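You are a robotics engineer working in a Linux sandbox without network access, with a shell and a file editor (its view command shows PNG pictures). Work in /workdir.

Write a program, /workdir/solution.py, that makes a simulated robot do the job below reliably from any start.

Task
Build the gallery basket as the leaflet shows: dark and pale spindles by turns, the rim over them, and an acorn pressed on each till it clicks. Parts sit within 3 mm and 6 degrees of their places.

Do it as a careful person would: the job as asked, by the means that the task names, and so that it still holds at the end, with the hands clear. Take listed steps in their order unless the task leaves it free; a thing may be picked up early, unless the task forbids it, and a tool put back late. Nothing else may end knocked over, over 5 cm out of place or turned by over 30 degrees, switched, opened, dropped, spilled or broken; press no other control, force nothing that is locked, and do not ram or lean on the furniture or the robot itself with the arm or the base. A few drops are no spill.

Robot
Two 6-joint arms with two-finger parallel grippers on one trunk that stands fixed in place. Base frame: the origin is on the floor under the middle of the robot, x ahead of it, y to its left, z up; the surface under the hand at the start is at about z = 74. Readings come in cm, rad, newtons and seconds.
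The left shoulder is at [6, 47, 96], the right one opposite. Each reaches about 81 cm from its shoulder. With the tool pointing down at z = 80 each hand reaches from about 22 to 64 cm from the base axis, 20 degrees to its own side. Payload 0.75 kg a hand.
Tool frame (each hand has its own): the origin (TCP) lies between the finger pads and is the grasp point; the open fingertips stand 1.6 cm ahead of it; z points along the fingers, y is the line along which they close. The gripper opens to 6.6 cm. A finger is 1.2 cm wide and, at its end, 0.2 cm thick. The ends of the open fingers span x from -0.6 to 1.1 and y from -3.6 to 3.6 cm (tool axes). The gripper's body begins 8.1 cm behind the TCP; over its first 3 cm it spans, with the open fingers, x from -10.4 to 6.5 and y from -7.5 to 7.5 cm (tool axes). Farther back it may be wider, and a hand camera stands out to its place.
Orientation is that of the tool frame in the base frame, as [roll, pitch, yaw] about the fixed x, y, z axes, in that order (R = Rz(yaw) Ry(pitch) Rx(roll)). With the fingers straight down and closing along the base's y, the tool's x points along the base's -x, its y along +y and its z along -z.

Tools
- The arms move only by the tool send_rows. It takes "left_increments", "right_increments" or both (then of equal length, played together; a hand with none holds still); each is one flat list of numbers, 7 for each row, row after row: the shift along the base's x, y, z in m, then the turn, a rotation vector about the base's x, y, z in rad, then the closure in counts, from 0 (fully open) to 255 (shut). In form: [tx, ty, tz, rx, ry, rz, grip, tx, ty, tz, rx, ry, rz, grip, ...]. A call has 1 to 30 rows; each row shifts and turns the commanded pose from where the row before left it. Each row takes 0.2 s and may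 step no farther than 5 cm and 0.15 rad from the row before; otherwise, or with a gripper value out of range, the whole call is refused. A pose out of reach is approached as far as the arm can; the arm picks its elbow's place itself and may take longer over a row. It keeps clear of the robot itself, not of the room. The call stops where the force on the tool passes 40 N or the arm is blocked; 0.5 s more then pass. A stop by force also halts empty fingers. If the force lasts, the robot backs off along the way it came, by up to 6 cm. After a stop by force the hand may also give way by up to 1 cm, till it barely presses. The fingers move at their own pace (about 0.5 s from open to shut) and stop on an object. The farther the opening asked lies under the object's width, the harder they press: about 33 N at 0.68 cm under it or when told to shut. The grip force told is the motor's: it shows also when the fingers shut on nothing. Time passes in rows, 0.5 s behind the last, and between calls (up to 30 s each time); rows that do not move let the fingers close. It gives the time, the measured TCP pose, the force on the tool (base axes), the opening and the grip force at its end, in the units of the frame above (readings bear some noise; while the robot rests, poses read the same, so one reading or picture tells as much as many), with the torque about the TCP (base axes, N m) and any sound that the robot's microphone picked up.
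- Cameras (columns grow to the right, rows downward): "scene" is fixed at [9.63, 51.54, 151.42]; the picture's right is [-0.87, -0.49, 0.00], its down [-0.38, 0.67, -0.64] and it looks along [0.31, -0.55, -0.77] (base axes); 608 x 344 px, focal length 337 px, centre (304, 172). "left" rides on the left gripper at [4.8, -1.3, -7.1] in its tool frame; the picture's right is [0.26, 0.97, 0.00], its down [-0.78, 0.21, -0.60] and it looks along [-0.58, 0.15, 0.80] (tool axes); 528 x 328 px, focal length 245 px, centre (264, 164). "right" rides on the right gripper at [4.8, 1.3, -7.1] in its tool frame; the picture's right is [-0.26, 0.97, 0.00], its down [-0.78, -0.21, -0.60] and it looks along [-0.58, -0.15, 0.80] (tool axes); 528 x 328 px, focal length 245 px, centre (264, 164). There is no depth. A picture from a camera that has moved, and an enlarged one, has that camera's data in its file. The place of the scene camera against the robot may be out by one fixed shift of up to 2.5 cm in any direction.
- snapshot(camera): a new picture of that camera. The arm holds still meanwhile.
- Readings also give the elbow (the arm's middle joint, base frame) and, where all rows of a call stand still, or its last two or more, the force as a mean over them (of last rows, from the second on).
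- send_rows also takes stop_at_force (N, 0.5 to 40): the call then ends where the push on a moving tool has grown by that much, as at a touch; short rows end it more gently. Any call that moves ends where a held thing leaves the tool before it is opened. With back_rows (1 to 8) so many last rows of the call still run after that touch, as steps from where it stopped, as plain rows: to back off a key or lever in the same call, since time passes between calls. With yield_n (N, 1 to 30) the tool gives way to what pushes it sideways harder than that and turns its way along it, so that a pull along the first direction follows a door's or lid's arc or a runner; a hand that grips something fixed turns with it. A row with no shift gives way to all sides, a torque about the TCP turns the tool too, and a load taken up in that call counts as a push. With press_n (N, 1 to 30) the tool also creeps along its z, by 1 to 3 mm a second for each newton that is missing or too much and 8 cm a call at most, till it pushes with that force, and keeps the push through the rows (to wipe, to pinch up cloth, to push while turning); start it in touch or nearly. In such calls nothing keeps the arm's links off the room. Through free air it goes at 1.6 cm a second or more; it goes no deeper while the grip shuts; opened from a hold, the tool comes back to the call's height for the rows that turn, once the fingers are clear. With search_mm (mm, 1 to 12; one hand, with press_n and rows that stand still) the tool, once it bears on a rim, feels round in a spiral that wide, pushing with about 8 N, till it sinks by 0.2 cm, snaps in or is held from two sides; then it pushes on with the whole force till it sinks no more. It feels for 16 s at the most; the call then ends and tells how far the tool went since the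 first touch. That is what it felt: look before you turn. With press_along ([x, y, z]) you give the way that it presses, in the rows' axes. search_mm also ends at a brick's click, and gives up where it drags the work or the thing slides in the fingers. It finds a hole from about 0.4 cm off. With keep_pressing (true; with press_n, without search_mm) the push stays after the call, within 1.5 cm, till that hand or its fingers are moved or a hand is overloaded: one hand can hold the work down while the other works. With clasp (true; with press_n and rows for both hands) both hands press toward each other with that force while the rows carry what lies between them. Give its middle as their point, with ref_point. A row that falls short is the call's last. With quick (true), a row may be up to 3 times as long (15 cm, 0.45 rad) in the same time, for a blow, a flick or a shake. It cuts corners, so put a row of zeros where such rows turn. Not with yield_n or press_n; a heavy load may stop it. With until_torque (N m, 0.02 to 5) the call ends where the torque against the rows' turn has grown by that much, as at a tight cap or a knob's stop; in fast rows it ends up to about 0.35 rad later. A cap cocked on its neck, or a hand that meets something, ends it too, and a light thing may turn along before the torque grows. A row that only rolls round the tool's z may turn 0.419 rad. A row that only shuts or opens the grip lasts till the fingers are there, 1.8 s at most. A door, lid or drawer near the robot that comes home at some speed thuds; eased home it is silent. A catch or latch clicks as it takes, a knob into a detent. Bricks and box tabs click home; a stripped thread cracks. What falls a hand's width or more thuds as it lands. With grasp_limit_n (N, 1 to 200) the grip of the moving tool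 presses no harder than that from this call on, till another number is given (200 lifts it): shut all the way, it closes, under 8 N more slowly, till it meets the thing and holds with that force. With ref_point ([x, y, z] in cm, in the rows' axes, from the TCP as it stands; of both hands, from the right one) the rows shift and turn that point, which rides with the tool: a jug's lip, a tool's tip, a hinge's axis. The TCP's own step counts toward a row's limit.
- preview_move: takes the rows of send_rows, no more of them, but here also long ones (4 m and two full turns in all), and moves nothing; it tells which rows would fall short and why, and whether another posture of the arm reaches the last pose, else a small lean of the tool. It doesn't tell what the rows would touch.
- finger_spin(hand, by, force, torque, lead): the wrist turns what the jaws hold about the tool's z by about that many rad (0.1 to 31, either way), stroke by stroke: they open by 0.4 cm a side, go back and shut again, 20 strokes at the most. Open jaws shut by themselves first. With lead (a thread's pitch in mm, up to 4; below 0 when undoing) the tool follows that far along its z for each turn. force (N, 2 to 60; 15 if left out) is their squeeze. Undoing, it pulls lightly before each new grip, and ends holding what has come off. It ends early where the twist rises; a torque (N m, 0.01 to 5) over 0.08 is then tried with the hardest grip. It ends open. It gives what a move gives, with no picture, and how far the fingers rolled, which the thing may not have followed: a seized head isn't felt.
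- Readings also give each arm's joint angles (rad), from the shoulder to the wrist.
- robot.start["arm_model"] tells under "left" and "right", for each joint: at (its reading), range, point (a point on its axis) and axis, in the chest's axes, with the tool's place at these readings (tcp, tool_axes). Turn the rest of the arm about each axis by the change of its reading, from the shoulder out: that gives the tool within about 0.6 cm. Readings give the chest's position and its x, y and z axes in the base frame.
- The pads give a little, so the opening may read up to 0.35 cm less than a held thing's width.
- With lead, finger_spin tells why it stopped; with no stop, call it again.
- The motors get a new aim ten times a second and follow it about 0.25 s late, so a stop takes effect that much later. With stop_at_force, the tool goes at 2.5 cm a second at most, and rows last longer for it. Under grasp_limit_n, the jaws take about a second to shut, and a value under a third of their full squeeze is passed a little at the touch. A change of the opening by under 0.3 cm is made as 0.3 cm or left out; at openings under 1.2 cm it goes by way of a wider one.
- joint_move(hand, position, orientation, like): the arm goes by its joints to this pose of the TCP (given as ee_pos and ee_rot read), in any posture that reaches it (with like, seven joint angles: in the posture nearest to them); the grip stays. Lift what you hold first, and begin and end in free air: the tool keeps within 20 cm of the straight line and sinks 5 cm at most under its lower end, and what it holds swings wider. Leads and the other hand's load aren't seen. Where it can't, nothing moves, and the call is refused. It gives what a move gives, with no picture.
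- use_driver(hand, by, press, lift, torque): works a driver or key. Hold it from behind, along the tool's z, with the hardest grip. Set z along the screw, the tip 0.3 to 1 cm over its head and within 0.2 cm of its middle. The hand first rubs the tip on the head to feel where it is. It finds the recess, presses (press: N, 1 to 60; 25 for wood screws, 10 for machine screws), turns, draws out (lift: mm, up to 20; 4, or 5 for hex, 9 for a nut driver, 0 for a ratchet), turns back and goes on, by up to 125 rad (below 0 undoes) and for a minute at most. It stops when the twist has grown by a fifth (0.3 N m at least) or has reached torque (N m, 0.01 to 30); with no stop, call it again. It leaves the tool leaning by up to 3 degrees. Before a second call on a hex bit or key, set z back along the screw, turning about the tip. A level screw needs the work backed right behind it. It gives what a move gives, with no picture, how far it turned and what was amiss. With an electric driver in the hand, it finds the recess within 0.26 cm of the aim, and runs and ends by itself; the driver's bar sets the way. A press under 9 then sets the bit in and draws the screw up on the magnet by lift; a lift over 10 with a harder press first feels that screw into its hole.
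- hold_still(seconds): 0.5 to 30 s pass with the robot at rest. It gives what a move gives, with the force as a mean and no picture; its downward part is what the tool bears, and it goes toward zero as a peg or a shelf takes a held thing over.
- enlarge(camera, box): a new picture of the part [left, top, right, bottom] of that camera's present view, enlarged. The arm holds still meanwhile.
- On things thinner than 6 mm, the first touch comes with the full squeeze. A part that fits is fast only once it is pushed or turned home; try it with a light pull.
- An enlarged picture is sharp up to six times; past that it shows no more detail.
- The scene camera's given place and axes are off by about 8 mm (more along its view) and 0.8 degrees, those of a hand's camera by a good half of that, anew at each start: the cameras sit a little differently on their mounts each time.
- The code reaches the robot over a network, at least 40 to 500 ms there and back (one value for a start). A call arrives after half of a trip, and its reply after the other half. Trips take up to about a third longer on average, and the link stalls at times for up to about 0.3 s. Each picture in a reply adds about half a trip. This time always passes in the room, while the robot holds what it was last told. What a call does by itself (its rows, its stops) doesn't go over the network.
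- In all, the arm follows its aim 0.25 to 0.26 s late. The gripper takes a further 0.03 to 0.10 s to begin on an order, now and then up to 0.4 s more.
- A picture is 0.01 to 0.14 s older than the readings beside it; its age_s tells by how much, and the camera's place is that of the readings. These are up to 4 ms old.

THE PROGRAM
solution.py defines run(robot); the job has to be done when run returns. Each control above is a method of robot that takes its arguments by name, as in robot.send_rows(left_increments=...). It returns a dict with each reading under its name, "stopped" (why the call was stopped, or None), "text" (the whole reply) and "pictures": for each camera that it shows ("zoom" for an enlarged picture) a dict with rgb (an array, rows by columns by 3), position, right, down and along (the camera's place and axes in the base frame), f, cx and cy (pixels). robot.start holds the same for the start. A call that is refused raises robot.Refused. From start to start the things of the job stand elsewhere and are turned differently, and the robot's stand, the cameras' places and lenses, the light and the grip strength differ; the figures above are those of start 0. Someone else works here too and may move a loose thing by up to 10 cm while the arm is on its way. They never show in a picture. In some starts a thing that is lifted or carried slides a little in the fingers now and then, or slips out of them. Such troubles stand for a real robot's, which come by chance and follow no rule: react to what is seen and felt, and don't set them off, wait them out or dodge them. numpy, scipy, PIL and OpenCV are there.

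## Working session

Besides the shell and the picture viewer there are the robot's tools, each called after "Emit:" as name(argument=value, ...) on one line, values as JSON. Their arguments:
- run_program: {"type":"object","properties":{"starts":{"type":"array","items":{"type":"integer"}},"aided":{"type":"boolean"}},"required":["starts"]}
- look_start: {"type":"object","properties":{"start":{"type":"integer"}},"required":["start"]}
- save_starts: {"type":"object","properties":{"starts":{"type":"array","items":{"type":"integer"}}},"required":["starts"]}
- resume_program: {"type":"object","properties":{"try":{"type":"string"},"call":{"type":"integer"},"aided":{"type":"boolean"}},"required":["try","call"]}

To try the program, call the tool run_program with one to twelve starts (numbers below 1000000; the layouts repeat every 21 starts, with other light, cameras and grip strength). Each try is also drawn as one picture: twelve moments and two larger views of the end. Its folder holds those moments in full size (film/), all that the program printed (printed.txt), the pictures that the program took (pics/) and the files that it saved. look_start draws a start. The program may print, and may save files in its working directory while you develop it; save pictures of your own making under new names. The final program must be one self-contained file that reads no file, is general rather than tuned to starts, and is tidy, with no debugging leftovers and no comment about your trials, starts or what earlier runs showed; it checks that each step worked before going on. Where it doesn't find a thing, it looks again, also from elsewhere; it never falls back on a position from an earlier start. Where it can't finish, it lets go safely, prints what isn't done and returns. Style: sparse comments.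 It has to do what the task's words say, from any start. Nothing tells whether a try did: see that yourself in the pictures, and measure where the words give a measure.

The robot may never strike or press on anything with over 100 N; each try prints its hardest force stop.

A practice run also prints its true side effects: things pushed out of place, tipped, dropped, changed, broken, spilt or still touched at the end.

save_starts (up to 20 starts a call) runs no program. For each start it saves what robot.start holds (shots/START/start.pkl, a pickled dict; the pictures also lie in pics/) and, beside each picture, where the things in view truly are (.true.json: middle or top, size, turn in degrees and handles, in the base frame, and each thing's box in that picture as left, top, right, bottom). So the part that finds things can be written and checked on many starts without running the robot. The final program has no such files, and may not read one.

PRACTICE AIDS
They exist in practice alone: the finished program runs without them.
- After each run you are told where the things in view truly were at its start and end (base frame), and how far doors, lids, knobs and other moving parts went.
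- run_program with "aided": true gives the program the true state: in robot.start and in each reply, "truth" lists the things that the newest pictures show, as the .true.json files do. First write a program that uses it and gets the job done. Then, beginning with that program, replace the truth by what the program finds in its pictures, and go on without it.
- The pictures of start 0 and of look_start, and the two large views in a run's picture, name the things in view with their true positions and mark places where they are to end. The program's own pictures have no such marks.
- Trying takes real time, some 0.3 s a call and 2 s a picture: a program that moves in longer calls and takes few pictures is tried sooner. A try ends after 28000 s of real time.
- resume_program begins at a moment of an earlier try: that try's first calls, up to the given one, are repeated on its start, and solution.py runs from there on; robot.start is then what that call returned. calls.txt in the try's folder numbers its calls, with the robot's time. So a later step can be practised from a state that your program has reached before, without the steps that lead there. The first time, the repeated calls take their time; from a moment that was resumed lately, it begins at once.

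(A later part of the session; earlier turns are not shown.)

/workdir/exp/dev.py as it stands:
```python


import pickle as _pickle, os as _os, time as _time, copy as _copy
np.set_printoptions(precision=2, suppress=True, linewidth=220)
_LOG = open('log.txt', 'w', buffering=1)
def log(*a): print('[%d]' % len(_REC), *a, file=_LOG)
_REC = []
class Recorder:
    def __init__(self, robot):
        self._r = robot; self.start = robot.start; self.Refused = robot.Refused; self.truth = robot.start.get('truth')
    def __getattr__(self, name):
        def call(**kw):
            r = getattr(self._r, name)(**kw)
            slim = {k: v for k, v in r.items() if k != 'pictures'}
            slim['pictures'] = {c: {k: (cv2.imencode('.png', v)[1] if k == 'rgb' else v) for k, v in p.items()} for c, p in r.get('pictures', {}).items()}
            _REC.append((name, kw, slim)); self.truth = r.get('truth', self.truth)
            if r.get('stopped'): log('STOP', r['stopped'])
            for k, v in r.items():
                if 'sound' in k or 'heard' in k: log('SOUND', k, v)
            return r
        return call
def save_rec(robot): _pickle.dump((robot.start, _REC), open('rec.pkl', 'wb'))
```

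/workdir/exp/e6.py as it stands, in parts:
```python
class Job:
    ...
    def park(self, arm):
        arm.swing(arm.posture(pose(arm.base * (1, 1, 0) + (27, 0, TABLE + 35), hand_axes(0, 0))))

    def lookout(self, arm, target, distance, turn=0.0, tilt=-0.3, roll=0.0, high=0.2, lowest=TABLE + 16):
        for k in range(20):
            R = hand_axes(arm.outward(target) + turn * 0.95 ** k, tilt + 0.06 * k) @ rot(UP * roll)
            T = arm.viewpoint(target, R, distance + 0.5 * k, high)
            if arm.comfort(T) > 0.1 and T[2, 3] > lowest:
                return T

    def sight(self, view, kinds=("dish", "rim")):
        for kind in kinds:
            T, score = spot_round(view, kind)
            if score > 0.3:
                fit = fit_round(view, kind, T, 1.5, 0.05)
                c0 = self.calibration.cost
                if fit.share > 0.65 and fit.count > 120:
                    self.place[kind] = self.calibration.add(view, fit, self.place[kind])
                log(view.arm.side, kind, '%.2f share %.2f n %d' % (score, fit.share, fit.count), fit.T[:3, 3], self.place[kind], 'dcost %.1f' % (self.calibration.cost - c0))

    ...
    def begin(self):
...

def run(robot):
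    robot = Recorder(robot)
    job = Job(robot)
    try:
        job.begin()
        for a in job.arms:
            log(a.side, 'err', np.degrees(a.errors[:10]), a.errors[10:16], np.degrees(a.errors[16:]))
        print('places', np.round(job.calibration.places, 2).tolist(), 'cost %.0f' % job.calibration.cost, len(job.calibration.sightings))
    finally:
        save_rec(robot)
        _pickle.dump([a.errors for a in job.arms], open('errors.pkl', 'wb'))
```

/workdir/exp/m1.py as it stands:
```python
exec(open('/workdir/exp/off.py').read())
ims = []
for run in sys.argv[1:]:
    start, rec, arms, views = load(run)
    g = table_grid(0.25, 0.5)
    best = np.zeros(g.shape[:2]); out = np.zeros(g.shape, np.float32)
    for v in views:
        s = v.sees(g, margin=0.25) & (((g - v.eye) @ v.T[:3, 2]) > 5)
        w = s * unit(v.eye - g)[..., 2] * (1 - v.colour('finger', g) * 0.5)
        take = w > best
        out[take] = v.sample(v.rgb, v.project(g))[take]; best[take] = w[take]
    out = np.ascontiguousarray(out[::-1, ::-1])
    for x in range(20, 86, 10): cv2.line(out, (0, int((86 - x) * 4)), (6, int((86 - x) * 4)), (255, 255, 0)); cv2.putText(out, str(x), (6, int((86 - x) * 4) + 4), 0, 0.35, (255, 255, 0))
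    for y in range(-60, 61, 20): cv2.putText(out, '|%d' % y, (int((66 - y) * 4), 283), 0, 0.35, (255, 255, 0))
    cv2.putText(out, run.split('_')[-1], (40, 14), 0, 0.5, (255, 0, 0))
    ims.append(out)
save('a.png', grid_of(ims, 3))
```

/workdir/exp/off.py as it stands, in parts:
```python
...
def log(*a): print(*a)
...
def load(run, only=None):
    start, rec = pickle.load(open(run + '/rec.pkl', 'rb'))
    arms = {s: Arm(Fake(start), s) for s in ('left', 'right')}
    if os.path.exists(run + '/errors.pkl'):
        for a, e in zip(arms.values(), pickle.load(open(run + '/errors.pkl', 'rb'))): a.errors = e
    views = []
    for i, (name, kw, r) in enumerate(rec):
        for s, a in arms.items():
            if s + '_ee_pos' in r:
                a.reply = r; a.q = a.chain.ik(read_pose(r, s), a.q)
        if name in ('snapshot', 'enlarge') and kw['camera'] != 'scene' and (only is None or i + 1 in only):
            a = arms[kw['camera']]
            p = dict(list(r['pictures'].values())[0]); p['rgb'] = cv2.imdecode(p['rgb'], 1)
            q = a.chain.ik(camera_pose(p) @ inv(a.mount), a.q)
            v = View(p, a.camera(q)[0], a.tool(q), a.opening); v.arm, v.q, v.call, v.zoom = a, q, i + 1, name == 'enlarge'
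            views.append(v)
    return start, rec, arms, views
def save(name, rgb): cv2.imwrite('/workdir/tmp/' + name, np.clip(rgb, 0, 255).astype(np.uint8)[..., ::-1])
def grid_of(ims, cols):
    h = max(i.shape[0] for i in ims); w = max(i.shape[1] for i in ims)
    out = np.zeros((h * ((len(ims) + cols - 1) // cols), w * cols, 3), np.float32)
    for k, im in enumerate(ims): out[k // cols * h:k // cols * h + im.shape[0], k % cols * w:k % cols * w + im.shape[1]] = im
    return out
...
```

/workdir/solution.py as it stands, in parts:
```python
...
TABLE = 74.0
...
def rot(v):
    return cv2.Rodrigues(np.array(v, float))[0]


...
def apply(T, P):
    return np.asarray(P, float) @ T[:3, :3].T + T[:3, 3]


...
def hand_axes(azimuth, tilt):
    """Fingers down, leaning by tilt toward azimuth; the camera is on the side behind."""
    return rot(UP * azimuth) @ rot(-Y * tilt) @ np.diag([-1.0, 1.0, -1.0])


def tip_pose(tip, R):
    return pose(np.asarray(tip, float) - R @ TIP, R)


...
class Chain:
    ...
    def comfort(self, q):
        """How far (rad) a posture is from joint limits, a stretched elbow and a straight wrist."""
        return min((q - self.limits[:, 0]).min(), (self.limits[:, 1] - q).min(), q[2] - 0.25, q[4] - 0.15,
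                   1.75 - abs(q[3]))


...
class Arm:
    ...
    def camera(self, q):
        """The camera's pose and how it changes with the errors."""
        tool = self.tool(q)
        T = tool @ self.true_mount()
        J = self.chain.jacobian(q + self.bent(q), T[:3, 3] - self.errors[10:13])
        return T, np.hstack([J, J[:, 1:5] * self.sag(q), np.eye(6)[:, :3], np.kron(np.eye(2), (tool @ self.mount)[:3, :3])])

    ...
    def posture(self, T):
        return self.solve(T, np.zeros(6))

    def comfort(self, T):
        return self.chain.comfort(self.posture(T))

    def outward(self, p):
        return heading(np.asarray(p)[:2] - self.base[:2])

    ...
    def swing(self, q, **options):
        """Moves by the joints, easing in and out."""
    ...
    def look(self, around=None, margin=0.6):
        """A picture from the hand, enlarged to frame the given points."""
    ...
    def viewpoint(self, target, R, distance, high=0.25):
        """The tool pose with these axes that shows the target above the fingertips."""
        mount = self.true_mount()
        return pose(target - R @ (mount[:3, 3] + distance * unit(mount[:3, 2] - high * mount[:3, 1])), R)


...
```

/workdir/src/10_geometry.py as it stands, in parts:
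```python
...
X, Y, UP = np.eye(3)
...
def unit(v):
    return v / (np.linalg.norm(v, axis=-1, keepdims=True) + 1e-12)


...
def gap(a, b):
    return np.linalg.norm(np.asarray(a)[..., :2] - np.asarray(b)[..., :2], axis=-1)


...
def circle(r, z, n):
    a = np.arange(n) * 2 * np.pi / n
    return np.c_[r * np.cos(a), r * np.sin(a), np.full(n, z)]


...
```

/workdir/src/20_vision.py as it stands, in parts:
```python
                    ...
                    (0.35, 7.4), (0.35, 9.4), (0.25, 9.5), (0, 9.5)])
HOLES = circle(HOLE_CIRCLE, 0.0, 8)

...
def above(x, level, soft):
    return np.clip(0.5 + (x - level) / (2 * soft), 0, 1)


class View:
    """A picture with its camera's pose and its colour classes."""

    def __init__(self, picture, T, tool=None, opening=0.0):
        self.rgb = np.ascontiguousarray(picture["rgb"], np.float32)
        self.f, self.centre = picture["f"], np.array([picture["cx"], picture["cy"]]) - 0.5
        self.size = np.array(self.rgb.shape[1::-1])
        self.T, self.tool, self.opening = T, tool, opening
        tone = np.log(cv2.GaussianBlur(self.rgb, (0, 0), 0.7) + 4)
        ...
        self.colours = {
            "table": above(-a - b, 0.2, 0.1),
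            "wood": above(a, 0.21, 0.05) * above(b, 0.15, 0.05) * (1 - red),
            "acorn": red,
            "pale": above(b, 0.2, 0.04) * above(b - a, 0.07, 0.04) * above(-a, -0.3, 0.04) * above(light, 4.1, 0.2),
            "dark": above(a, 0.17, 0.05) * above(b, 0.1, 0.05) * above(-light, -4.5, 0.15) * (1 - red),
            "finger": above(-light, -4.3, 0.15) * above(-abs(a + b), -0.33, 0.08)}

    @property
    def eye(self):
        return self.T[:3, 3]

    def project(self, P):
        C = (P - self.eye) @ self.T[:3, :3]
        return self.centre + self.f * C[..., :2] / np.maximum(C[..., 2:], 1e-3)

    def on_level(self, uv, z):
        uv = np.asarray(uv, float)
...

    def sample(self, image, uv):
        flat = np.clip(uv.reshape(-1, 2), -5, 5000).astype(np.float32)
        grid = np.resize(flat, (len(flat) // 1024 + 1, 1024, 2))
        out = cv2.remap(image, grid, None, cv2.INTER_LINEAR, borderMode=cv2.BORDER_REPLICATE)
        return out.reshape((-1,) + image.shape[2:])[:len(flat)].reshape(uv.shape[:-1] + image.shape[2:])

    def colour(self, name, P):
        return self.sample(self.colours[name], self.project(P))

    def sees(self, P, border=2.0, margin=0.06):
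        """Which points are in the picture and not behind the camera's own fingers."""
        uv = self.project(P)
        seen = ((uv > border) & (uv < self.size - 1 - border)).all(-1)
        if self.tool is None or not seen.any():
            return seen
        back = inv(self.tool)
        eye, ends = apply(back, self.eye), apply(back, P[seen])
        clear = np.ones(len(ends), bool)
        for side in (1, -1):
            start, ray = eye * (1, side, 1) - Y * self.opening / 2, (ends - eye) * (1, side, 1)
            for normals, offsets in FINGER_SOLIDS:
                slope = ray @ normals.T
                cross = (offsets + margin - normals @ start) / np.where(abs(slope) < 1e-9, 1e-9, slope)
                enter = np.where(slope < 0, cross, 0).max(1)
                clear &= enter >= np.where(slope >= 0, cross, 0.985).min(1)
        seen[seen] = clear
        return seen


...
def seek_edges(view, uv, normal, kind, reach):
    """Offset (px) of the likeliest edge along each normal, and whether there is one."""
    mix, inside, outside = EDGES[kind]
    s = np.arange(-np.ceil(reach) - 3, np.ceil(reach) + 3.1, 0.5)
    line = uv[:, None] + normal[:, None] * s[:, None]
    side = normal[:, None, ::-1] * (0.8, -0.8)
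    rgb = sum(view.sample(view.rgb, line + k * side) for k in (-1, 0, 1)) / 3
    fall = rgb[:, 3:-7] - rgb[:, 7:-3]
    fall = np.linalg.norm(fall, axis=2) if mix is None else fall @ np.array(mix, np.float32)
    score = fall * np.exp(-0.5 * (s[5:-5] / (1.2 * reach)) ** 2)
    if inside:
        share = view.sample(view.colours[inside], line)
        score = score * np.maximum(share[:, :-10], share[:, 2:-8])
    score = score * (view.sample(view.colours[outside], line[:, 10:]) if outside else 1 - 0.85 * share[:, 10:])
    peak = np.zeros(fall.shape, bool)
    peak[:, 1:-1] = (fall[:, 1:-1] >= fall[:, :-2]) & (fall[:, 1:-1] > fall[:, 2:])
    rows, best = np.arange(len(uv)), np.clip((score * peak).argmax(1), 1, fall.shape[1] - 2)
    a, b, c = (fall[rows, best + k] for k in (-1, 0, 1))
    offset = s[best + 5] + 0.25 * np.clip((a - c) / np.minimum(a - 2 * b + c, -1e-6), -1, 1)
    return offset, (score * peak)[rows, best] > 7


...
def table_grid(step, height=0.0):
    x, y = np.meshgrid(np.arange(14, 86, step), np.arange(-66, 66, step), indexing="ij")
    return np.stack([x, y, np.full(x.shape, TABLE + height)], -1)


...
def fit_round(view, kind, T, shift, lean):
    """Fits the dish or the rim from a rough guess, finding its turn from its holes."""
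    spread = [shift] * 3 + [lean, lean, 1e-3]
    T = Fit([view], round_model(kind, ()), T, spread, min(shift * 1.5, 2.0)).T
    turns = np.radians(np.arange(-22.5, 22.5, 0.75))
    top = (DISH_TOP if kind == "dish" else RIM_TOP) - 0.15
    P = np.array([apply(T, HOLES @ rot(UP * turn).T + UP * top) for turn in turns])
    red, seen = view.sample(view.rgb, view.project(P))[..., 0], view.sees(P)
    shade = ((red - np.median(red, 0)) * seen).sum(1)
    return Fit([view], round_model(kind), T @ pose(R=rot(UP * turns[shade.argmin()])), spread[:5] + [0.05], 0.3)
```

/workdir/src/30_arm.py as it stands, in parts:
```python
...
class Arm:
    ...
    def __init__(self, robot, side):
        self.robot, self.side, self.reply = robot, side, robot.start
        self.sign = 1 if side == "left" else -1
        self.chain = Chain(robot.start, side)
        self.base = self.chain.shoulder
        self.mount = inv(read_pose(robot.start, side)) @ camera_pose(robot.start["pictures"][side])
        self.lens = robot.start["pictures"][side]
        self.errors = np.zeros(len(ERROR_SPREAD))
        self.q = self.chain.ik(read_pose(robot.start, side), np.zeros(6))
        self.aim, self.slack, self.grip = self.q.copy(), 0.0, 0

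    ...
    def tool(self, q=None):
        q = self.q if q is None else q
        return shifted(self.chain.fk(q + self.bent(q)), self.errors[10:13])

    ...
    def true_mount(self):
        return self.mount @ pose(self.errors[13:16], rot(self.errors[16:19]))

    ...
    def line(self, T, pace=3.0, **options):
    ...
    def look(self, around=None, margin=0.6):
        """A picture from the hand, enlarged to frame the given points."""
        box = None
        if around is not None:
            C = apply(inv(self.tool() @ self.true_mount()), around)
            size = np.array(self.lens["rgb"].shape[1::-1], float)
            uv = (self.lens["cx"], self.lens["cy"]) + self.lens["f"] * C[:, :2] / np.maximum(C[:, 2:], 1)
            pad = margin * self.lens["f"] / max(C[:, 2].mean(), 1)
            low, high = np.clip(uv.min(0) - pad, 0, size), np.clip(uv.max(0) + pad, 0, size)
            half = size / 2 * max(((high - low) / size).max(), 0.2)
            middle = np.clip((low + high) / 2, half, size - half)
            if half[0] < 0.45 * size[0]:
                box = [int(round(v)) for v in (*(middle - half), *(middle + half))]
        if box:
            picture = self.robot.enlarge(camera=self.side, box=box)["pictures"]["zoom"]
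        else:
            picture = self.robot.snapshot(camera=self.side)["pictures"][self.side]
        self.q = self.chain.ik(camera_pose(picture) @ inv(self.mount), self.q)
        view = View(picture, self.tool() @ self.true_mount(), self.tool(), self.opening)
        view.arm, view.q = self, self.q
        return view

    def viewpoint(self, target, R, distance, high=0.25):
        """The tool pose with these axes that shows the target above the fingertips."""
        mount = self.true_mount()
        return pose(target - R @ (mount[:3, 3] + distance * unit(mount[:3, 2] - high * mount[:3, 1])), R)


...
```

```bash
cd /workdir && cat > exp/m2.py <<'EOF'
exec(open('/workdir/exp/off.py').read())
def consensus(views, colour, P):
    total, count = np.zeros(P.shape[:-1]), np.zeros(P.shape[:-1])
    for v in views:
        seen = v.sees(P, margin=0.2)
        total += seen * v.colour(colour, P); count += seen
    return total / (count + 0.5)
for run in sys.argv[1:]:
    start, rec, arms, views = load(run)
    views = [v for v in views if not v.zoom]
    t = _t = __import__('time').time()
    g = table_grid(0.4)[20:-20, 30:-20]
    s = run.split('start')[-1]
    out = {}
    for kind in ('dark', 'pale', 'acorn'):
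        hs = (5, 6.5, 8, 9.5) if kind != 'acorn' else (0.9,)
        sc = np.mean([consensus(views, kind, g + UP * h) for h in hs], 0)
        pk = (sc == ndimage.maximum_filter(sc, 7)) & (sc > 0.15)
        idx = np.argsort(-sc[pk])[:6 if kind != 'acorn' else 10]
        print(s, kind, ' '.join('(%.1f,%.1f)%.2f' % (*p[:2], c) for p, c in zip(g[pk][idx], sc[pk][idx])))
    for side in ('left', 'right'):
        st = []
        for v in views:
            if v.arm.side != side: continue
            tone = np.log(v.rgb + 4)[v.colours['table'] > 0.9]
            st.append(np.median(np.c_[tone[:, 0] - tone[:, 1], tone[:, 1] - tone[:, 2], tone.mean(1)], 0))
        print('   ', side, 'table', np.mean(st, 0), np.std(st, 0))
print(__import__('time').time() - t)
EOF
python3 exp/m2.py runs/011_start*
```

```text
0 dark (59.2,-23.6)0.75 (59.2,-33.6)0.70 (59.2,-38.4)0.68 (59.2,-28.8)0.63 (64.0,10.8)0.62 (68.0,-6.0)0.62
0 pale (51.2,29.2)0.90 (54.0,28.0)0.89 (54.0,32.8)0.89 (53.2,18.0)0.89 (53.6,22.8)0.89 (50.8,24.4)0.88
0 acorn (52.0,-30.4)0.93 (52.0,-30.0)0.93 (51.6,-29.2)0.93 (51.6,-29.6)0.93 (51.2,-29.6)0.93 (52.0,-29.6)0.93 (52.4,-30.0)0.93 (52.4,-29.6)0.93 (48.8,-34.8)0.93 (51.6,-30.0)0.93
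    left table [-0.27 -0.17  4.92] [0.01 0.01 0.06]
    right table [-0.32 -0.21  4.47] [0.01 0.   0.06]
1 dark (53.6,-4.4)0.90 (52.8,0.4)0.83 (55.2,-14.4)0.82 (54.4,-9.2)0.82 (70.8,22.8)0.54 (70.8,28.8)0.52
1 pale (57.6,25.6)0.93 (61.2,24.0)0.90 (61.6,29.2)0.90 (57.6,30.0)0.86 (61.6,34.0)0.86 (50.8,-8.4)0.85
1 acorn (66.8,-22.0)0.95 (63.6,14.8)0.95 (64.0,14.8)0.95 (64.0,14.0)0.95 (63.6,14.0)0.95 (63.6,14.4)0.95 (64.4,14.4)0.95 (63.2,14.4)0.95 (63.2,14.8)0.95 (64.0,14.4)0.95
    left table [-0.29 -0.19  4.81] [0.01 0.   0.07]
    right table [-0.3  -0.2   4.89] [0.01 0.   0.05]
10 dark (50.4,-10.0)0.91 (52.8,-24.8)0.88 (51.6,-19.6)0.85 (51.2,-15.2)0.84 (74.4,-1.6)0.55 (76.4,1.2)0.46
10 pale (58.0,29.6)0.91 (61.6,28.8)0.90 (61.2,23.6)0.90 (58.0,25.2)0.89 (58.4,34.0)0.89 (62.4,38.8)0.87
10 acorn (36.4,-1.6)0.93 (36.4,-2.4)0.93 (40.0,-12.0)0.93 (39.6,-12.0)0.93 (40.4,-12.8)0.93 (40.0,-11.6)0.93 (39.6,-11.6)0.93 (41.2,-12.0)0.93 (41.2,-12.4)0.93 (40.8,-11.6)0.93
    left table [-0.24 -0.14  4.92] [0.01 0.01 0.07]
    right table [-0.26 -0.16  4.85] [0.01 0.   0.08]
2 dark (56.0,-18.4)0.77 (56.4,-23.2)0.71 (56.8,-28.4)0.68 (57.2,-33.2)0.60 (71.6,-6.8)0.30 (73.6,-6.0)0.30
2 pale (53.2,19.6)0.91 (54.4,22.4)0.90 (52.4,16.8)0.88 (54.4,16.4)0.84 (60.0,30.4)0.83 (56.4,20.8)0.82
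2 acorn (48.0,-18.8)0.94 (62.4,-7.6)0.94 (62.4,-7.2)0.94 (62.8,-7.2)0.94 (63.2,-7.2)0.94 (63.6,-7.6)0.94 (63.2,-8.0)0.94 (63.2,-7.6)0.94 (62.8,-8.4)0.94 (48.4,-18.8)0.94
    left table [-0.26 -0.16  4.99] [0.01 0.01 0.05]
    right table [-0.33 -0.23  4.85] [0.01 0.   0.07]
3 dark (54.4,-14.8)0.80 (54.4,-19.6)0.76 (54.4,-24.8)0.73 (54.8,-29.6)0.61 (70.8,2.0)0.54 (72.4,-12.0)0.53
3 pale (54.4,38.0)0.89 (59.2,29.2)0.88 (61.6,24.8)0.85 (54.8,31.2)0.85 (52.4,35.2)0.82 (56.8,27.2)0.82
3 acorn (47.2,-7.6)0.95 (60.0,11.2)0.95 (60.0,10.8)0.95 (48.8,-8.0)0.95 (60.4,11.6)0.95 (60.4,11.2)0.95 (60.4,10.8)0.95 (60.0,11.6)0.95 (60.8,11.2)0.95 (61.2,10.8)0.95
    left table [-0.26 -0.17  4.79] [0.01 0.   0.06]
    right table [-0.29 -0.2   4.81] [0.   0.   0.06]
4 dark (61.2,-6.8)0.86 (60.8,-11.6)0.80 (60.4,-21.6)0.80 (60.8,-16.8)0.77 (74.8,-12.4)0.44 (72.8,1.6)0.43
4 pale (63.2,22.4)0.89 (56.8,29.2)0.88 (61.2,27.2)0.88 (59.2,31.6)0.85 (57.2,36.4)0.85 (58.8,24.8)0.83
4 acorn (73.6,-22.8)0.95 (73.2,-22.8)0.95 (72.8,-22.8)0.95 (64.8,9.2)0.93 (64.4,9.6)0.93 (64.8,9.6)0.93 (64.0,9.6)0.93 (65.2,8.8)0.93 (65.2,9.6)0.93 (65.2,9.2)0.93
    left table [-0.32 -0.17  4.89] [0.01 0.   0.08]
    right table [-0.3 -0.2  4.8] [0.  0.  0.1]
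6 dark (51.2,-20.8)0.77 (51.2,-16.0)0.75 (51.6,-6.0)0.74 (64.8,6.0)0.73 (66.0,20.4)0.73 (65.6,24.0)0.69
6 pale (51.6,28.8)0.90 (51.6,33.6)0.86 (54.8,22.4)0.86 (52.0,24.0)0.85 (54.4,27.2)0.82 (54.4,32.4)0.79
6 acorn (42.4,-8.8)0.94 (42.4,-8.4)0.94 (42.8,-8.4)0.94 (42.8,-8.0)0.94 (42.0,-8.8)0.94 (36.0,-9.6)0.93 (35.6,-8.8)0.93 (35.6,-9.6)0.93 (56.0,8.8)0.93 (56.0,9.2)0.93
    left table [-0.33 -0.22  4.68] [0.01 0.01 0.07]
    right table [-0.31 -0.19  4.72] [0.   0.   0.08]
7 dark (56.4,-5.6)0.89 (56.4,-15.6)0.87 (56.4,-0.8)0.85 (56.4,-10.4)0.77 (22.8,39.2)0.59 (66.0,-2.8)0.45
7 pale (51.2,33.6)0.89 (50.8,29.2)0.89 (50.8,24.8)0.88 (53.6,23.2)0.86 (53.2,-5.6)0.81 (53.6,33.2)0.80
7 acorn (47.6,-8.8)0.95 (46.8,-8.0)0.95 (46.8,-7.6)0.95 (46.8,-8.4)0.95 (47.2,-8.0)0.95 (47.2,-7.6)0.95 (47.2,-8.8)0.95 (47.6,-8.4)0.95 (48.0,-8.0)0.95 (48.0,-8.4)0.95
    left table [-0.28 -0.19  4.84] [0.01 0.01 0.07]
    right table [-0.27 -0.19  4.78] [0.01 0.   0.06]
8 dark (58.0,-4.0)0.90 (58.0,-14.0)0.84 (58.0,0.8)0.83 (58.0,-8.8)0.80 (73.2,14.4)0.61 (77.6,1.2)0.58
8 pale (56.4,43.2)0.91 (52.0,34.0)0.91 (51.2,29.6)0.91 (54.4,33.6)0.89 (52.4,36.8)0.88 (55.6,38.4)0.88
8 acorn (46.8,-9.2)0.95 (46.4,-10.0)0.95 (46.4,-9.6)0.95 (46.4,-10.4)0.95 (46.8,-9.6)0.95 (49.6,8.4)0.95 (50.0,7.6)0.95 (50.0,7.2)0.95 (50.4,8.4)0.95 (50.8,7.6)0.95
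    left table [-0.24 -0.16  4.64] [0.01 0.01 0.02]
    right table [-0.3  -0.2   4.88] [0.01 0.   0.05]
9 dark (56.4,-4.8)0.76 (55.2,-14.8)0.69 (54.4,-19.6)0.66 (56.0,-10.0)0.62 (71.2,25.6)0.45 (73.6,4.8)0.38
9 pale (54.4,35.2)0.85 (54.8,30.8)0.83 (54.0,40.0)0.78 (54.0,38.0)0.77 (52.0,-8.8)0.71 (51.6,-13.2)0.70
9 acorn (60.0,-25.6)0.94 (36.4,-13.6)0.93 (36.8,-13.6)0.93 (36.8,-13.2)0.93 (37.2,-14.4)0.93 (37.2,-13.2)0.93 (37.2,-13.6)0.93 (36.8,-14.0)0.93 (37.6,-14.0)0.93 (37.6,-13.6)0.93
    left table [-0.33 -0.23  4.87] [0.01 0.   0.07]
    right table [-0.32 -0.24  4.8 ] [0.01 0.   0.1 ]
3.189664840698242
```

```bash
cd /workdir && cat > exp/m3.py <<'EOF'
exec(open('/workdir/exp/off.py').read())
start, rec, arms, views = load('runs/011_start7')
views = [v for v in views if not v.zoom]
A = np.array([62.3, 19.5, 74]); B = np.array([64.3, -21.5, 74]); u = unit(B - A); n = np.cross(UP, u)
s, t = np.meshgrid(np.arange(-4, 46, 0.15), np.arange(36, -2, -0.15))
def render(lean):
    P = A + s[..., None] * u + t[..., None] * (UP * np.cos(lean) + n * np.sin(lean))
    S = np.array([v.sees(P, margin=0.3) for v in views]); C = np.array([v.sample(v.rgb, v.project(P)) for v in views])
    m = (C * S[..., None]).sum(0) / (S.sum(0)[..., None] + 1e-6)
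    var = (((C - m) ** 2).sum(-1) * S).sum(0) / (S.sum(0) + 1e-6)
    return m, var[(s > 3) & (s < 38) & (t > 1) & (t < 14)].mean()
best = min(range(5, 60, 3), key=lambda d: render(np.radians(d))[1]); print(best, n)
save('a.png', grid_of([render(np.radians(best))[0], start['pictures']['scene']['rgb']], 2))
EOF
python3 exp/m3.py
```

```text
29 [ 1.    0.05 -0.  ]
```

View /workdir/tmp/a.png

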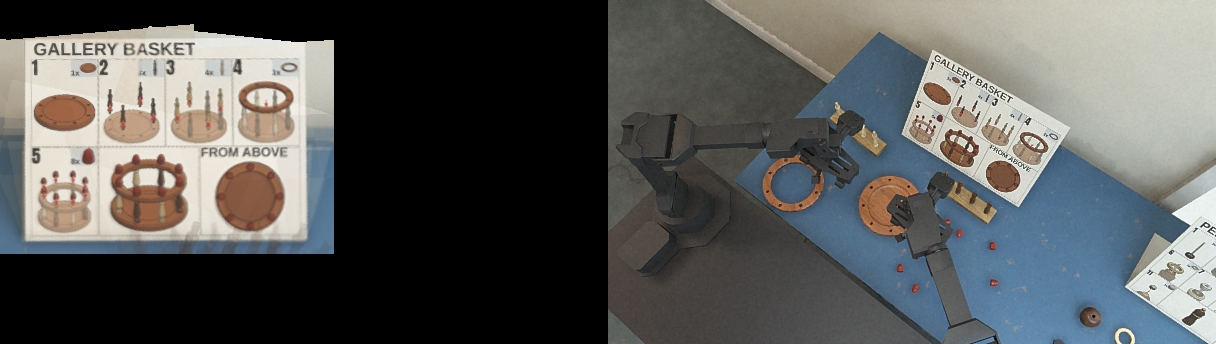

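```bash
cd /workdir && python3 - <<'EOF'
s = open('src/20_vision.py').read()
a = s.index('class View:'); b = s.index('    @property\n    def eye')
s = s[:a] + '''def tones(rgb):
    """Red against green, green against blue, and lightness."""
    return np.log(rgb + 4.0) @ np.array([[1, 0, 1 / 3], [-1, 1, 1 / 3], [0, -1, 1 / 3]])


def likeness(name, tone):
    a, b, light = np.moveaxis(tone, -1, 0)
    if name == "table":
        return above(-a - b, 0.25, 0.1)
    if name == "finger":
        return above(-light, -4.3, 0.15) * above(-abs(a + b), -0.3, 0.08)
    if name == "pale":
        return above(b, 0.2, 0.04) * above(b - a, 0.07, 0.04) * above(-a, -0.3, 0.04) * above(light, 4.1, 0.2)
    red = above(a - b, 0.27, 0.08) * above(a, 0.33, 0.08)
    if name == "wood":
        return above(a, 0.21, 0.05) * above(b, 0.15, 0.05) * (1 - red)
    if name == "dark":
        return above(a, 0.17, 0.05) * above(b, 0.1, 0.05) * above(-light, -4.5, 0.15) * (1 - red)
    return red


class View:
    """A picture with its camera's pose and colour cast."""

    def __init__(self, picture, T, tool=None, opening=0.0, cast=0.0):
        self.rgb = np.ascontiguousarray(picture["rgb"], np.uint8)
        self.f, self.centre = picture["f"], np.array([picture["cx"], picture["cy"]]) - 0.5
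        self.size = np.array(self.rgb.shape[1::-1])
        self.T, self.tool, self.opening, self.cast = T, tool, opening, cast

''' + s[b:]
a = s.index('    def sample(self'); b = s.index('    def sees(self')
s = s[:a] + '''    def sample(self, uv):
        flat = np.clip(uv.reshape(-1, 2), -5, 5000).astype(np.float32)
        grid = np.resize(flat, (len(flat) // 1024 + 1, 1024, 2))
        out = cv2.remap(self.rgb, grid, None, cv2.INTER_LINEAR, borderMode=cv2.BORDER_REPLICATE)
        return out.reshape(-1, 3)[:len(flat)].reshape(uv.shape[:-1] + (3,)).astype(np.float32)

    def shows(self, name, rgb):
        return likeness(name, tones(rgb) - self.cast)

    def colour(self, name, P):
        return self.shows(name, self.sample(self.project(P)))

''' + s[b:]
s = s.replace("view.sample(view.rgb, line + k * side)", "view.sample(line + k * side)")
s = s.replace("share = view.sample(view.colours[inside], line)", "share = view.shows(inside, rgb)")
s = s.replace("view.sample(view.colours[outside], line[:, 10:])", "view.shows(outside, rgb[:, 10:])")
s = s.replace("view.sample(view.rgb, view.project(P))[..., 0]", "view.sample(view.project(P))[..., 0]")
s = s.replace("HOLES = circle(", "TABLE_TONE = np.array([-0.295, -0.19, 4.8])\nHOLES = circle(")
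s += '''

def columns(views, kind, grid, heights):
    """How well an upright spindle would stand out from its background at each place of the grid."""
    total, count = np.zeros(grid.shape[:-1]), np.zeros(grid.shape[:-1])
    for view in views:
        side = 1.4 * unit(np.cross(grid - view.eye, UP))
        for height in heights:
            P = grid + UP * height
            seen = view.sees(P, margin=0.2)
            total += seen * view.colour(kind, P) * (1 - (view.colour(kind, P + side) + view.colour(kind, P - side)) / 2)
            count += seen
    return total / (count + 1)


def peaks(score, grid, apart, least):
    found = []
    for i in np.argsort(-score, None)[:(score > least).sum()]:
        p = grid.reshape(-1, 3)[i]
        if all(gap(p, other) > apart for other, _ in found):
            found.append((p, score.flat[i]))
    return found
'''
open('src/20_vision.py', 'w').write(s)
s = open('src/30_arm.py').read()
s = s.replace("""        view = View(picture, self.tool() @ self.true_mount(), self.tool(), self.opening)
        view.arm, view.q = self, self.q
        return view
""", """        view = View(picture, self.tool() @ self.true_mount(), self.tool(), self.opening)
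        if not box:
            tone = tones(view.rgb[::4, ::4]).reshape(-1, 3)
            table = tone[likeness("table", tone) > 0.9]
            if len(table) > 1000:
                self.casts.append(np.median(table, 0) - TABLE_TONE)
        view.arm, view.q, view.cast = self, self.q, np.median(self.casts or [np.zeros(3)], 0)
        return view
""")
s = s.replace("self.aim, self.slack, self.grip = self.q.copy(), 0.0, 0", "self.aim, self.slack, self.grip, self.casts = self.q.copy(), 0.0, 0, []")
open('src/30_arm.py', 'w').write(s)
s = open('exp/off.py').read()
s = s.replace("            views.append(v)\n", """            views.append(v)
            if not v.zoom:
                tone = tones(v.rgb[::4, ::4]).reshape(-1, 3); table = tone[likeness('table', tone) > 0.9]
                if len(table) > 1000: a.casts.append(np.median(table, 0) - TABLE_TONE)
    for v in views: v.cast = np.median(v.arm.casts or [np.zeros(3)], 0)
""")
open('exp/off.py', 'w').write(s)
s = open('exp/m1.py').read().replace("v.sample(v.rgb, ", "v.sample("); open('exp/m1.py', 'w').write(s)
EOF
cat > exp/m2.py <<'EOF'
exec(open('/workdir/exp/off.py').read())
import time
for run in sys.argv[1:]:
    start, rec, arms, views = load(run)
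    views = [v for v in views if not v.zoom]
    t = time.time()
    g = table_grid(0.5)[16:-16, 24:-16]
    s = run.split('start')[-1]
    for kind in ('dark', 'pale'):
        sc = columns(views, kind, g, (4, 5.5, 7, 8.2, 9.5))
        print(s, kind, ' '.join('(%.1f,%.1f)%.2f' % (*p[:2], c) for p, c in peaks(sc, g, 3.0, 0.1)[:6]))
print(time.time() - t)
EOF
python3 exp/m2.py runs/011_start*
```

```text
0 dark (59.0,-23.5)0.86 (59.5,-38.5)0.79 (59.0,-33.5)0.78 (59.0,-28.5)0.76 (65.5,4.5)0.47 (64.5,10.5)0.43
0 pale (53.0,18.0)0.59 (53.5,23.0)0.56 (54.5,33.0)0.55 (54.0,28.0)0.46 (64.5,13.0)0.37 (58.0,-35.0)0.36
1 dark (53.0,0.5)0.94 (53.5,-4.5)0.92 (55.0,-14.5)0.90 (54.5,-9.5)0.88 (71.5,22.5)0.48 (70.0,29.0)0.41
1 pale (62.0,39.5)0.83 (61.0,24.0)0.71 (62.0,34.5)0.67 (61.5,29.0)0.66 (51.0,0.5)0.42 (71.0,31.5)0.38
10 dark (51.5,-15.0)0.90 (50.5,-10.0)0.90 (52.5,-24.5)0.89 (52.0,-20.0)0.88 (74.0,-1.5)0.55 (72.5,5.0)0.45
10 pale (61.5,24.0)0.68 (63.0,39.0)0.67 (62.0,29.0)0.62 (62.5,34.0)0.55 (73.5,7.5)0.41 (76.0,5.0)0.35
2 dark (56.0,-18.5)0.88 (56.5,-23.5)0.81 (57.0,-28.5)0.77 (57.0,-33.0)0.70 (73.5,-6.0)0.44 (70.5,0.5)0.40
2 pale (60.5,30.5)0.74 (57.0,21.0)0.56 (55.5,16.5)0.52 (58.5,25.5)0.50 (70.5,2.5)0.45 (56.5,-34.5)0.35
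3 dark (54.5,-15.0)0.83 (54.5,-20.0)0.83 (54.5,-24.5)0.80 (55.0,-30.0)0.71 (71.5,2.0)0.50 (71.5,8.5)0.41
3 pale (61.5,25.0)0.80 (55.0,38.5)0.64 (59.5,29.5)0.63 (57.0,34.0)0.56 (72.5,10.5)0.34 (72.0,4.5)0.34
4 dark (61.0,-6.5)0.95 (60.5,-16.5)0.90 (61.0,-11.5)0.89 (60.0,-21.5)0.84 (73.0,1.5)0.48 (71.5,8.0)0.45
4 pale (63.5,22.5)0.79 (61.5,27.5)0.67 (59.5,32.0)0.66 (57.5,36.5)0.61 (72.0,10.5)0.41 (71.5,4.0)0.33
6 dark (51.5,-16.0)0.88 (51.5,-6.0)0.87 (51.5,-21.0)0.86 (51.5,-11.0)0.85 (67.0,20.0)0.52 (67.0,26.0)0.43
6 pale (54.5,37.5)0.70 (55.0,22.5)0.66 (54.5,32.5)0.54 (55.0,27.5)0.50 (49.5,-5.5)0.37 (68.5,28.5)0.35
7 dark (56.5,-0.5)0.95 (56.5,-15.5)0.92 (56.5,-5.5)0.91 (56.5,-10.5)0.87 (26.5,42.0)0.50 (66.5,-3.0)0.49
7 pale (54.5,38.5)0.71 (54.0,23.5)0.57 (65.5,6.0)0.47 (54.0,28.5)0.47 (54.5,33.5)0.45 (53.0,-0.5)0.41
8 dark (58.0,-4.0)0.97 (58.0,1.0)0.97 (58.0,-9.0)0.96 (58.0,-14.0)0.93 (72.0,14.0)0.48 (70.0,20.5)0.46
8 pale (56.5,43.5)0.78 (55.5,38.5)0.49 (70.5,23.0)0.46 (54.0,28.5)0.41 (54.5,33.5)0.41 (55.5,1.0)0.40
9 dark (56.5,-5.0)0.88 (56.0,-10.0)0.86 (55.5,-15.0)0.83 (54.5,-19.5)0.80 (73.0,19.0)0.46 (71.0,25.5)0.45
9 pale (56.5,44.5)0.79 (58.5,29.5)0.69 (57.5,39.5)0.59 (58.0,34.5)0.59 (74.0,25.5)0.39 (54.0,-4.5)0.39
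2.3088009357452393
```

```bash
cd /workdir && python3 - <<'EOF'
s = open('exp/e6.py').read()
a = s.index('    def lookout'); b = s.index('    def sight')
s = s[:a] + '''    def lookout(self, arm, target, distance, turn=0.0, tilt=-0.3, roll=0.0, high=0.2, lowest=TABLE + 16):
        for k in range(25):
            R = hand_axes(arm.outward(target) + turn * 0.97 ** k, tilt + 0.05 * k) @ rot(UP * roll)
            for more in range(20):
                T = arm.viewpoint(target, R, distance + more, high)
                if T[2, 3] > lowest:
                    break
            if arm.comfort(T) > 0.1 and T[2, 3] > lowest:
                return T

''' + s[b:]
a = s.index('def run(robot)')
open('exp/job0.py', 'w').write(s[:a])
EOF
cat >> exp/dev.py <<'EOF'

class _Pick(_pickle.Pickler):
    def persistent_id(self, o):
        if isinstance(o, type) and o.__name__ in globals() and globals()[o.__name__] is o and o.__module__ == __name__: return o.__name__
        if isinstance(o, Recorder): return '@robot'
class _Unpick(_pickle.Unpickler):
    def persistent_load(self, i): return self.robot if i == '@robot' else globals()[i]
_BASE = [0]
def checkpoint(job, tag=''):
    n = _BASE[0] + len(_REC)
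    with open('ck_%d.pkl' % n, 'wb') as f: _Pick(f).dump(job)
    log('checkpoint', n, tag)
def restore(robot, run, n):
    u = _Unpick(open(_os.path.join('/workdir/runs', run, 'ck_%d.pkl' % n), 'rb')); u.robot = robot
    _BASE[0] = n
    return u.load()
EOF
sed -i "s/def log(\*a): print('\[%d\]' % len(_REC)/def log(*a): print('[%d]' % (_BASE[0] + len(_REC))/" exp/dev.py
cat > exp/e7.py <<'EOF'

def run(robot):
    robot = Recorder(robot)
    job = Job(robot)
    try:
        job.begin()
        checkpoint(job)
        views = [v for v in job.views if v.f < 260]
        for v in views: v.T, v.tool = v.arm.camera(v.q)[0], v.arm.tool(v.q)
        g = table_grid(0.5)[16:-40, 24:-16]
        for arm, kind in ((job.left, 'pale'), (job.right, 'dark')):
            found = [p for p, c in peaks(columns(views, kind, g, (4, 5.5, 7, 8.2, 9.5)), g, 3.0, 0.1)[:4]]
            p = min(found, key=lambda p: gap(p, arm.base)); log(kind, p)
            for turn, tilt in ((0, 0.0), (0.5, 0.55), (-0.5, 0.55), (0, 0.8)):
                T = job.lookout(arm, p + UP * 6, 20, turn, tilt, lowest=TABLE + 13.5)
                if T is None: log('skip'); continue
                arm.swing(arm.posture(T), rest=1)
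                arm.look(np.array([p + UP, p + UP * 10.5]), 1.2); log('spindle', kind)
            job.park(arm)
        arm = job.right
        sc = np.mean([v.sees(g + UP * 0.9) * v.colour('acorn', g + UP * 0.9) for v in views], 0)
        acorns = sorted([p for p, c in peaks(ndimage.uniform_filter(sc, 3), g, 3.0, 0.1)[:6]], key=lambda p: gap(p, arm.base))
        for p in acorns[:2]:
            log('acorn at', p)
            for turn, tilt in ((0, -0.3), (0.9, 0.4), (-0.9, 0.4), (0, 0.6)):
                T = job.lookout(arm, p + UP * 0.9, 17, turn, tilt, lowest=TABLE + 8)
                if T is None: log('skip'); continue
                arm.swing(arm.posture(T), rest=1)
                arm.look(np.array([p + UP * 0.9]), 2.2); log('acorn')
        job.park(arm)
        job.right.swing(job.right.posture(tip_pose([36, -22, 98], hand_axes(1.3, 1.1))), rest=1)
        for az in (-0.8, 0.0, 0.8, 1.57, -2.2):
            job.left.swing(job.left.posture(tip_pose([38, 16, 96], hand_axes(az, 0))), rest=1)
            job.right.look(); log('gripper')
            job.right.look(apply(job.left.tool(), [[0, 0, 2], [0, 0, -8]]), 4); log('fingers')
    finally:
        save_rec(robot)
        _pickle.dump([a.errors for a in job.arms], open('errors.pkl', 'wb'))
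EOF
cat src/*.py exp/dev.py exp/job0.py exp/e7.py > solution.py && python3 -c "import solution"
```

```text
(no output)
```

Emit:
run_program(starts=[7,2])

```text
start 7: the program ran to its end; ended at 198 s after 107 calls; force stops 0; side effects: none; picture: runs/012_start7/film.png
truly, at the start (base frame, cm): basket dish middle [41.8, 7.4, 74.9], turned -96.0 degrees; walnut spindle middle [56.8, -1.1, 79.6], turned 90.0 degrees; maple spindle middle [55.0, 37.7, 79.6], turned 87.0 degrees; walnut spindle middle [56.7, -6.1, 79.6], turned 90.0 degrees; maple spindle middle [54.8, 32.7, 79.6], turned 87.0 degrees; walnut spindle middle [56.7, -11.1, 79.6], turned 90.0 degrees; maple spindle middle [54.5, 27.7, 79.6], turned 87.0 degrees; walnut spindle middle [56.6, -16.1, 79.6], turned 90.0 degrees; maple spindle middle [54.2, 22.7, 79.6], turned 87.0 degrees; basket rim middle [30.0, 34.8, 74.6], turned 58.0 degrees; acorn finial middle [41.4, -29.2, 74.9], turned -58.0 degrees; acorn finial middle [46.9, -13.6, 74.9], turned -163.0 degrees; acorn finial middle [49.9, -23.0, 74.9], turned 37.0 degrees; acorn finial middle [34.6, -7.2, 74.9], turned 82.0 degrees; acorn finial middle [26.9, -12.8, 74.9], turned -172.0 degrees; acorn finial middle [29.1, -5.9, 74.9], turned 37.0 degrees
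truly, at the end (base frame, cm): basket dish middle [41.8, 7.4, 74.9], turned -96.0 degrees; walnut spindle middle [56.8, -1.1, 79.6], turned 90.0 degrees; maple spindle middle [55.0, 37.7, 79.6], turned 87.0 degrees; walnut spindle middle [56.7, -6.1, 79.6], turned 90.0 degrees; maple spindle middle [54.8, 32.7, 79.6], turned 87.0 degrees; walnut spindle middle [56.7, -11.1, 79.6], turned 90.0 degrees; maple spindle middle [54.5, 27.7, 79.6], turned 87.0 degrees; walnut spindle middle [56.6, -16.1, 79.6], turned 90.0 degrees; maple spindle middle [54.2, 22.7, 79.6], turned 87.0 degrees; basket rim middle [30.0, 34.8, 74.6], turned 58.0 degrees; acorn finial middle [41.4, -29.2, 74.9], turned -58.0 degrees; acorn finial middle [46.9, -13.6, 74.9], turned -163.0 degrees; acorn finial middle [49.9, -23.0, 74.9], turned 37.0 degrees; acorn finial middle [34.6, -7.2, 74.9], turned 82.0 degrees; acorn finial middle [26.9, -12.8, 74.9], turned -172.0 degrees; acorn finial middle [29.1, -5.9, 74.9], turned 37.0 degrees

start 2: the program ran to its end; ended at 222 s after 107 calls; force stops 0; side effects: none; picture: runs/012_start2/film.png
truly, at the start (base frame, cm): basket dish middle [49.6, -3.7, 74.9], turned -91.0 degrees; walnut spindle middle [56.1, -19.0, 79.6], turned 94.0 degrees; maple spindle middle [60.6, 29.7, 79.6], turned 71.0 degrees; walnut spindle middle [56.5, -24.0, 79.6], turned 94.0 degrees; maple spindle middle [59.0, 25.0, 79.6], turned 71.0 degrees; walnut spindle middle [56.9, -28.9, 79.6], turned 94.0 degrees; maple spindle middle [57.3, 20.3, 79.6], turned 71.0 degrees; walnut spindle middle [57.3, -33.9, 79.6], turned 94.0 degrees; maple spindle middle [55.7, 15.6, 79.6], turned 71.0 degrees; basket rim middle [36.8, 20.2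, 74.6], turned -178.0 degrees; acorn finial middle [62.6, -3.3, 74.9], turned -76.0 degrees; acorn finial middle [29.6, -13.3, 74.9], turned 46.0 degrees; acorn finial middle [48.5, -29.8, 74.9], turned -84.0 degrees; acorn finial middle [31.4, -2.0, 74.9], turned -139.0 degrees; acorn finial middle [62.9, -8.2, 74.9], turned 124.0 degrees; acorn finial middle [42.4, -16.1, 74.9], turned 51.0 degrees
truly, at the end (base frame, cm): basket dish middle [49.6, -3.7, 74.9], turned -91.0 degrees; walnut spindle middle [56.1, -19.0, 79.6], turned 94.0 degrees; maple spindle middle [60.6, 29.7, 79.6], turned 71.0 degrees; walnut spindle middle [56.5, -24.0, 79.6], turned 94.0 degrees; maple spindle middle [59.0, 25.0, 79.6], turned 71.0 degrees; walnut spindle middle [56.9, -28.9, 79.6], turned 94.0 degrees; maple spindle middle [57.3, 20.3, 79.6], turned 71.0 degrees; walnut spindle middle [57.3, -33.9, 79.6], turned 94.0 degrees; maple spindle middle [55.7, 15.6, 79.6], turned 71.0 degrees; basket rim middle [36.8, 20.2, 74.6], turned -178.0 degrees; acorn finial middle [62.6, -3.3, 74.9], turned -76.0 degrees; acorn finial middle [29.6, -13.3, 74.9], turned 46.0 degrees; acorn finial middle [48.5, -29.8, 74.9], turned -84.0 degrees; acorn finial middle [62.9, -8.2, 74.9], turned 124.0 degrees; acorn finial middle [42.4, -16.1, 74.9], turned 51.0 degrees; acorn finial middle [42.5, -20.8, 74.9], turned 121.0 degrees
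```

```bash
cd /workdir; for s in 7 2; do grep -v share runs/012_start$s/log.txt | tr '\n' ';'; echo; done; cat > exp/m4.py <<'EOF'
exec(open('/workdir/exp/off.py').read())
import re
def tagged(run, tag): return [int(m) for m in re.findall(r'\[(\d+)\] ' + tag + r'\n', open(run + '/log.txt').read())]
if __name__ == '__main__':
    run = 'runs/012_start7'
    start, rec, arms, views = load(run)
    ims = [v.rgb for v in views if v.call in tagged(run, 'spindle pale') + tagged(run, 'spindle dark') + tagged(run, 'acorn')]
    save('a.png', cv2.resize(grid_of(ims, 4), None, fx=0.75, fy=0.75, interpolation=cv2.INTER_AREA))
EOF
python3 exp/m4.py
```

```text
[63] checkpoint 63 ;[63] pale [54.5 38.5 74. ];[65] spindle pale;[67] spindle pale;[69] spindle pale;[69] skip;[70] dark [ 56.5 -15.5  74. ];[72] spindle dark;[74] spindle dark;[76] spindle dark;[76] skip;[77] acorn at [ 41.  -28.5  74. ];[79] acorn;[81] acorn;[83] acorn;[83] skip;[83] acorn at [34.5 -7.5 74. ];[85] acorn;[87] acorn;[89] acorn;[89] skip;[93] gripper;[94] fingers;[96] gripper;[97] fingers;[99] gripper;[100] fingers;[102] gripper;[103] fingers;[106] gripper;[107] fingers;
[63] checkpoint 63 ;[63] pale [58.5 25.5 74. ];[65] spindle pale;[67] spindle pale;[69] spindle pale;[69] skip;[70] dark [ 57.5 -33.5  74. ];[72] spindle dark;[74] spindle dark;[76] spindle dark;[76] skip;[77] acorn at [ 42.5 -20.5  74. ];[79] acorn;[81] acorn;[83] acorn;[83] skip;[83] acorn at [ 48.5 -29.   74. ];[85] acorn;[87] acorn;[89] acorn;[89] skip;[93] gripper;[94] fingers;[96] gripper;[97] fingers;[99] gripper;[100] fingers;[102] gripper;[103] fingers;[106] gripper;[107] fingers;
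```

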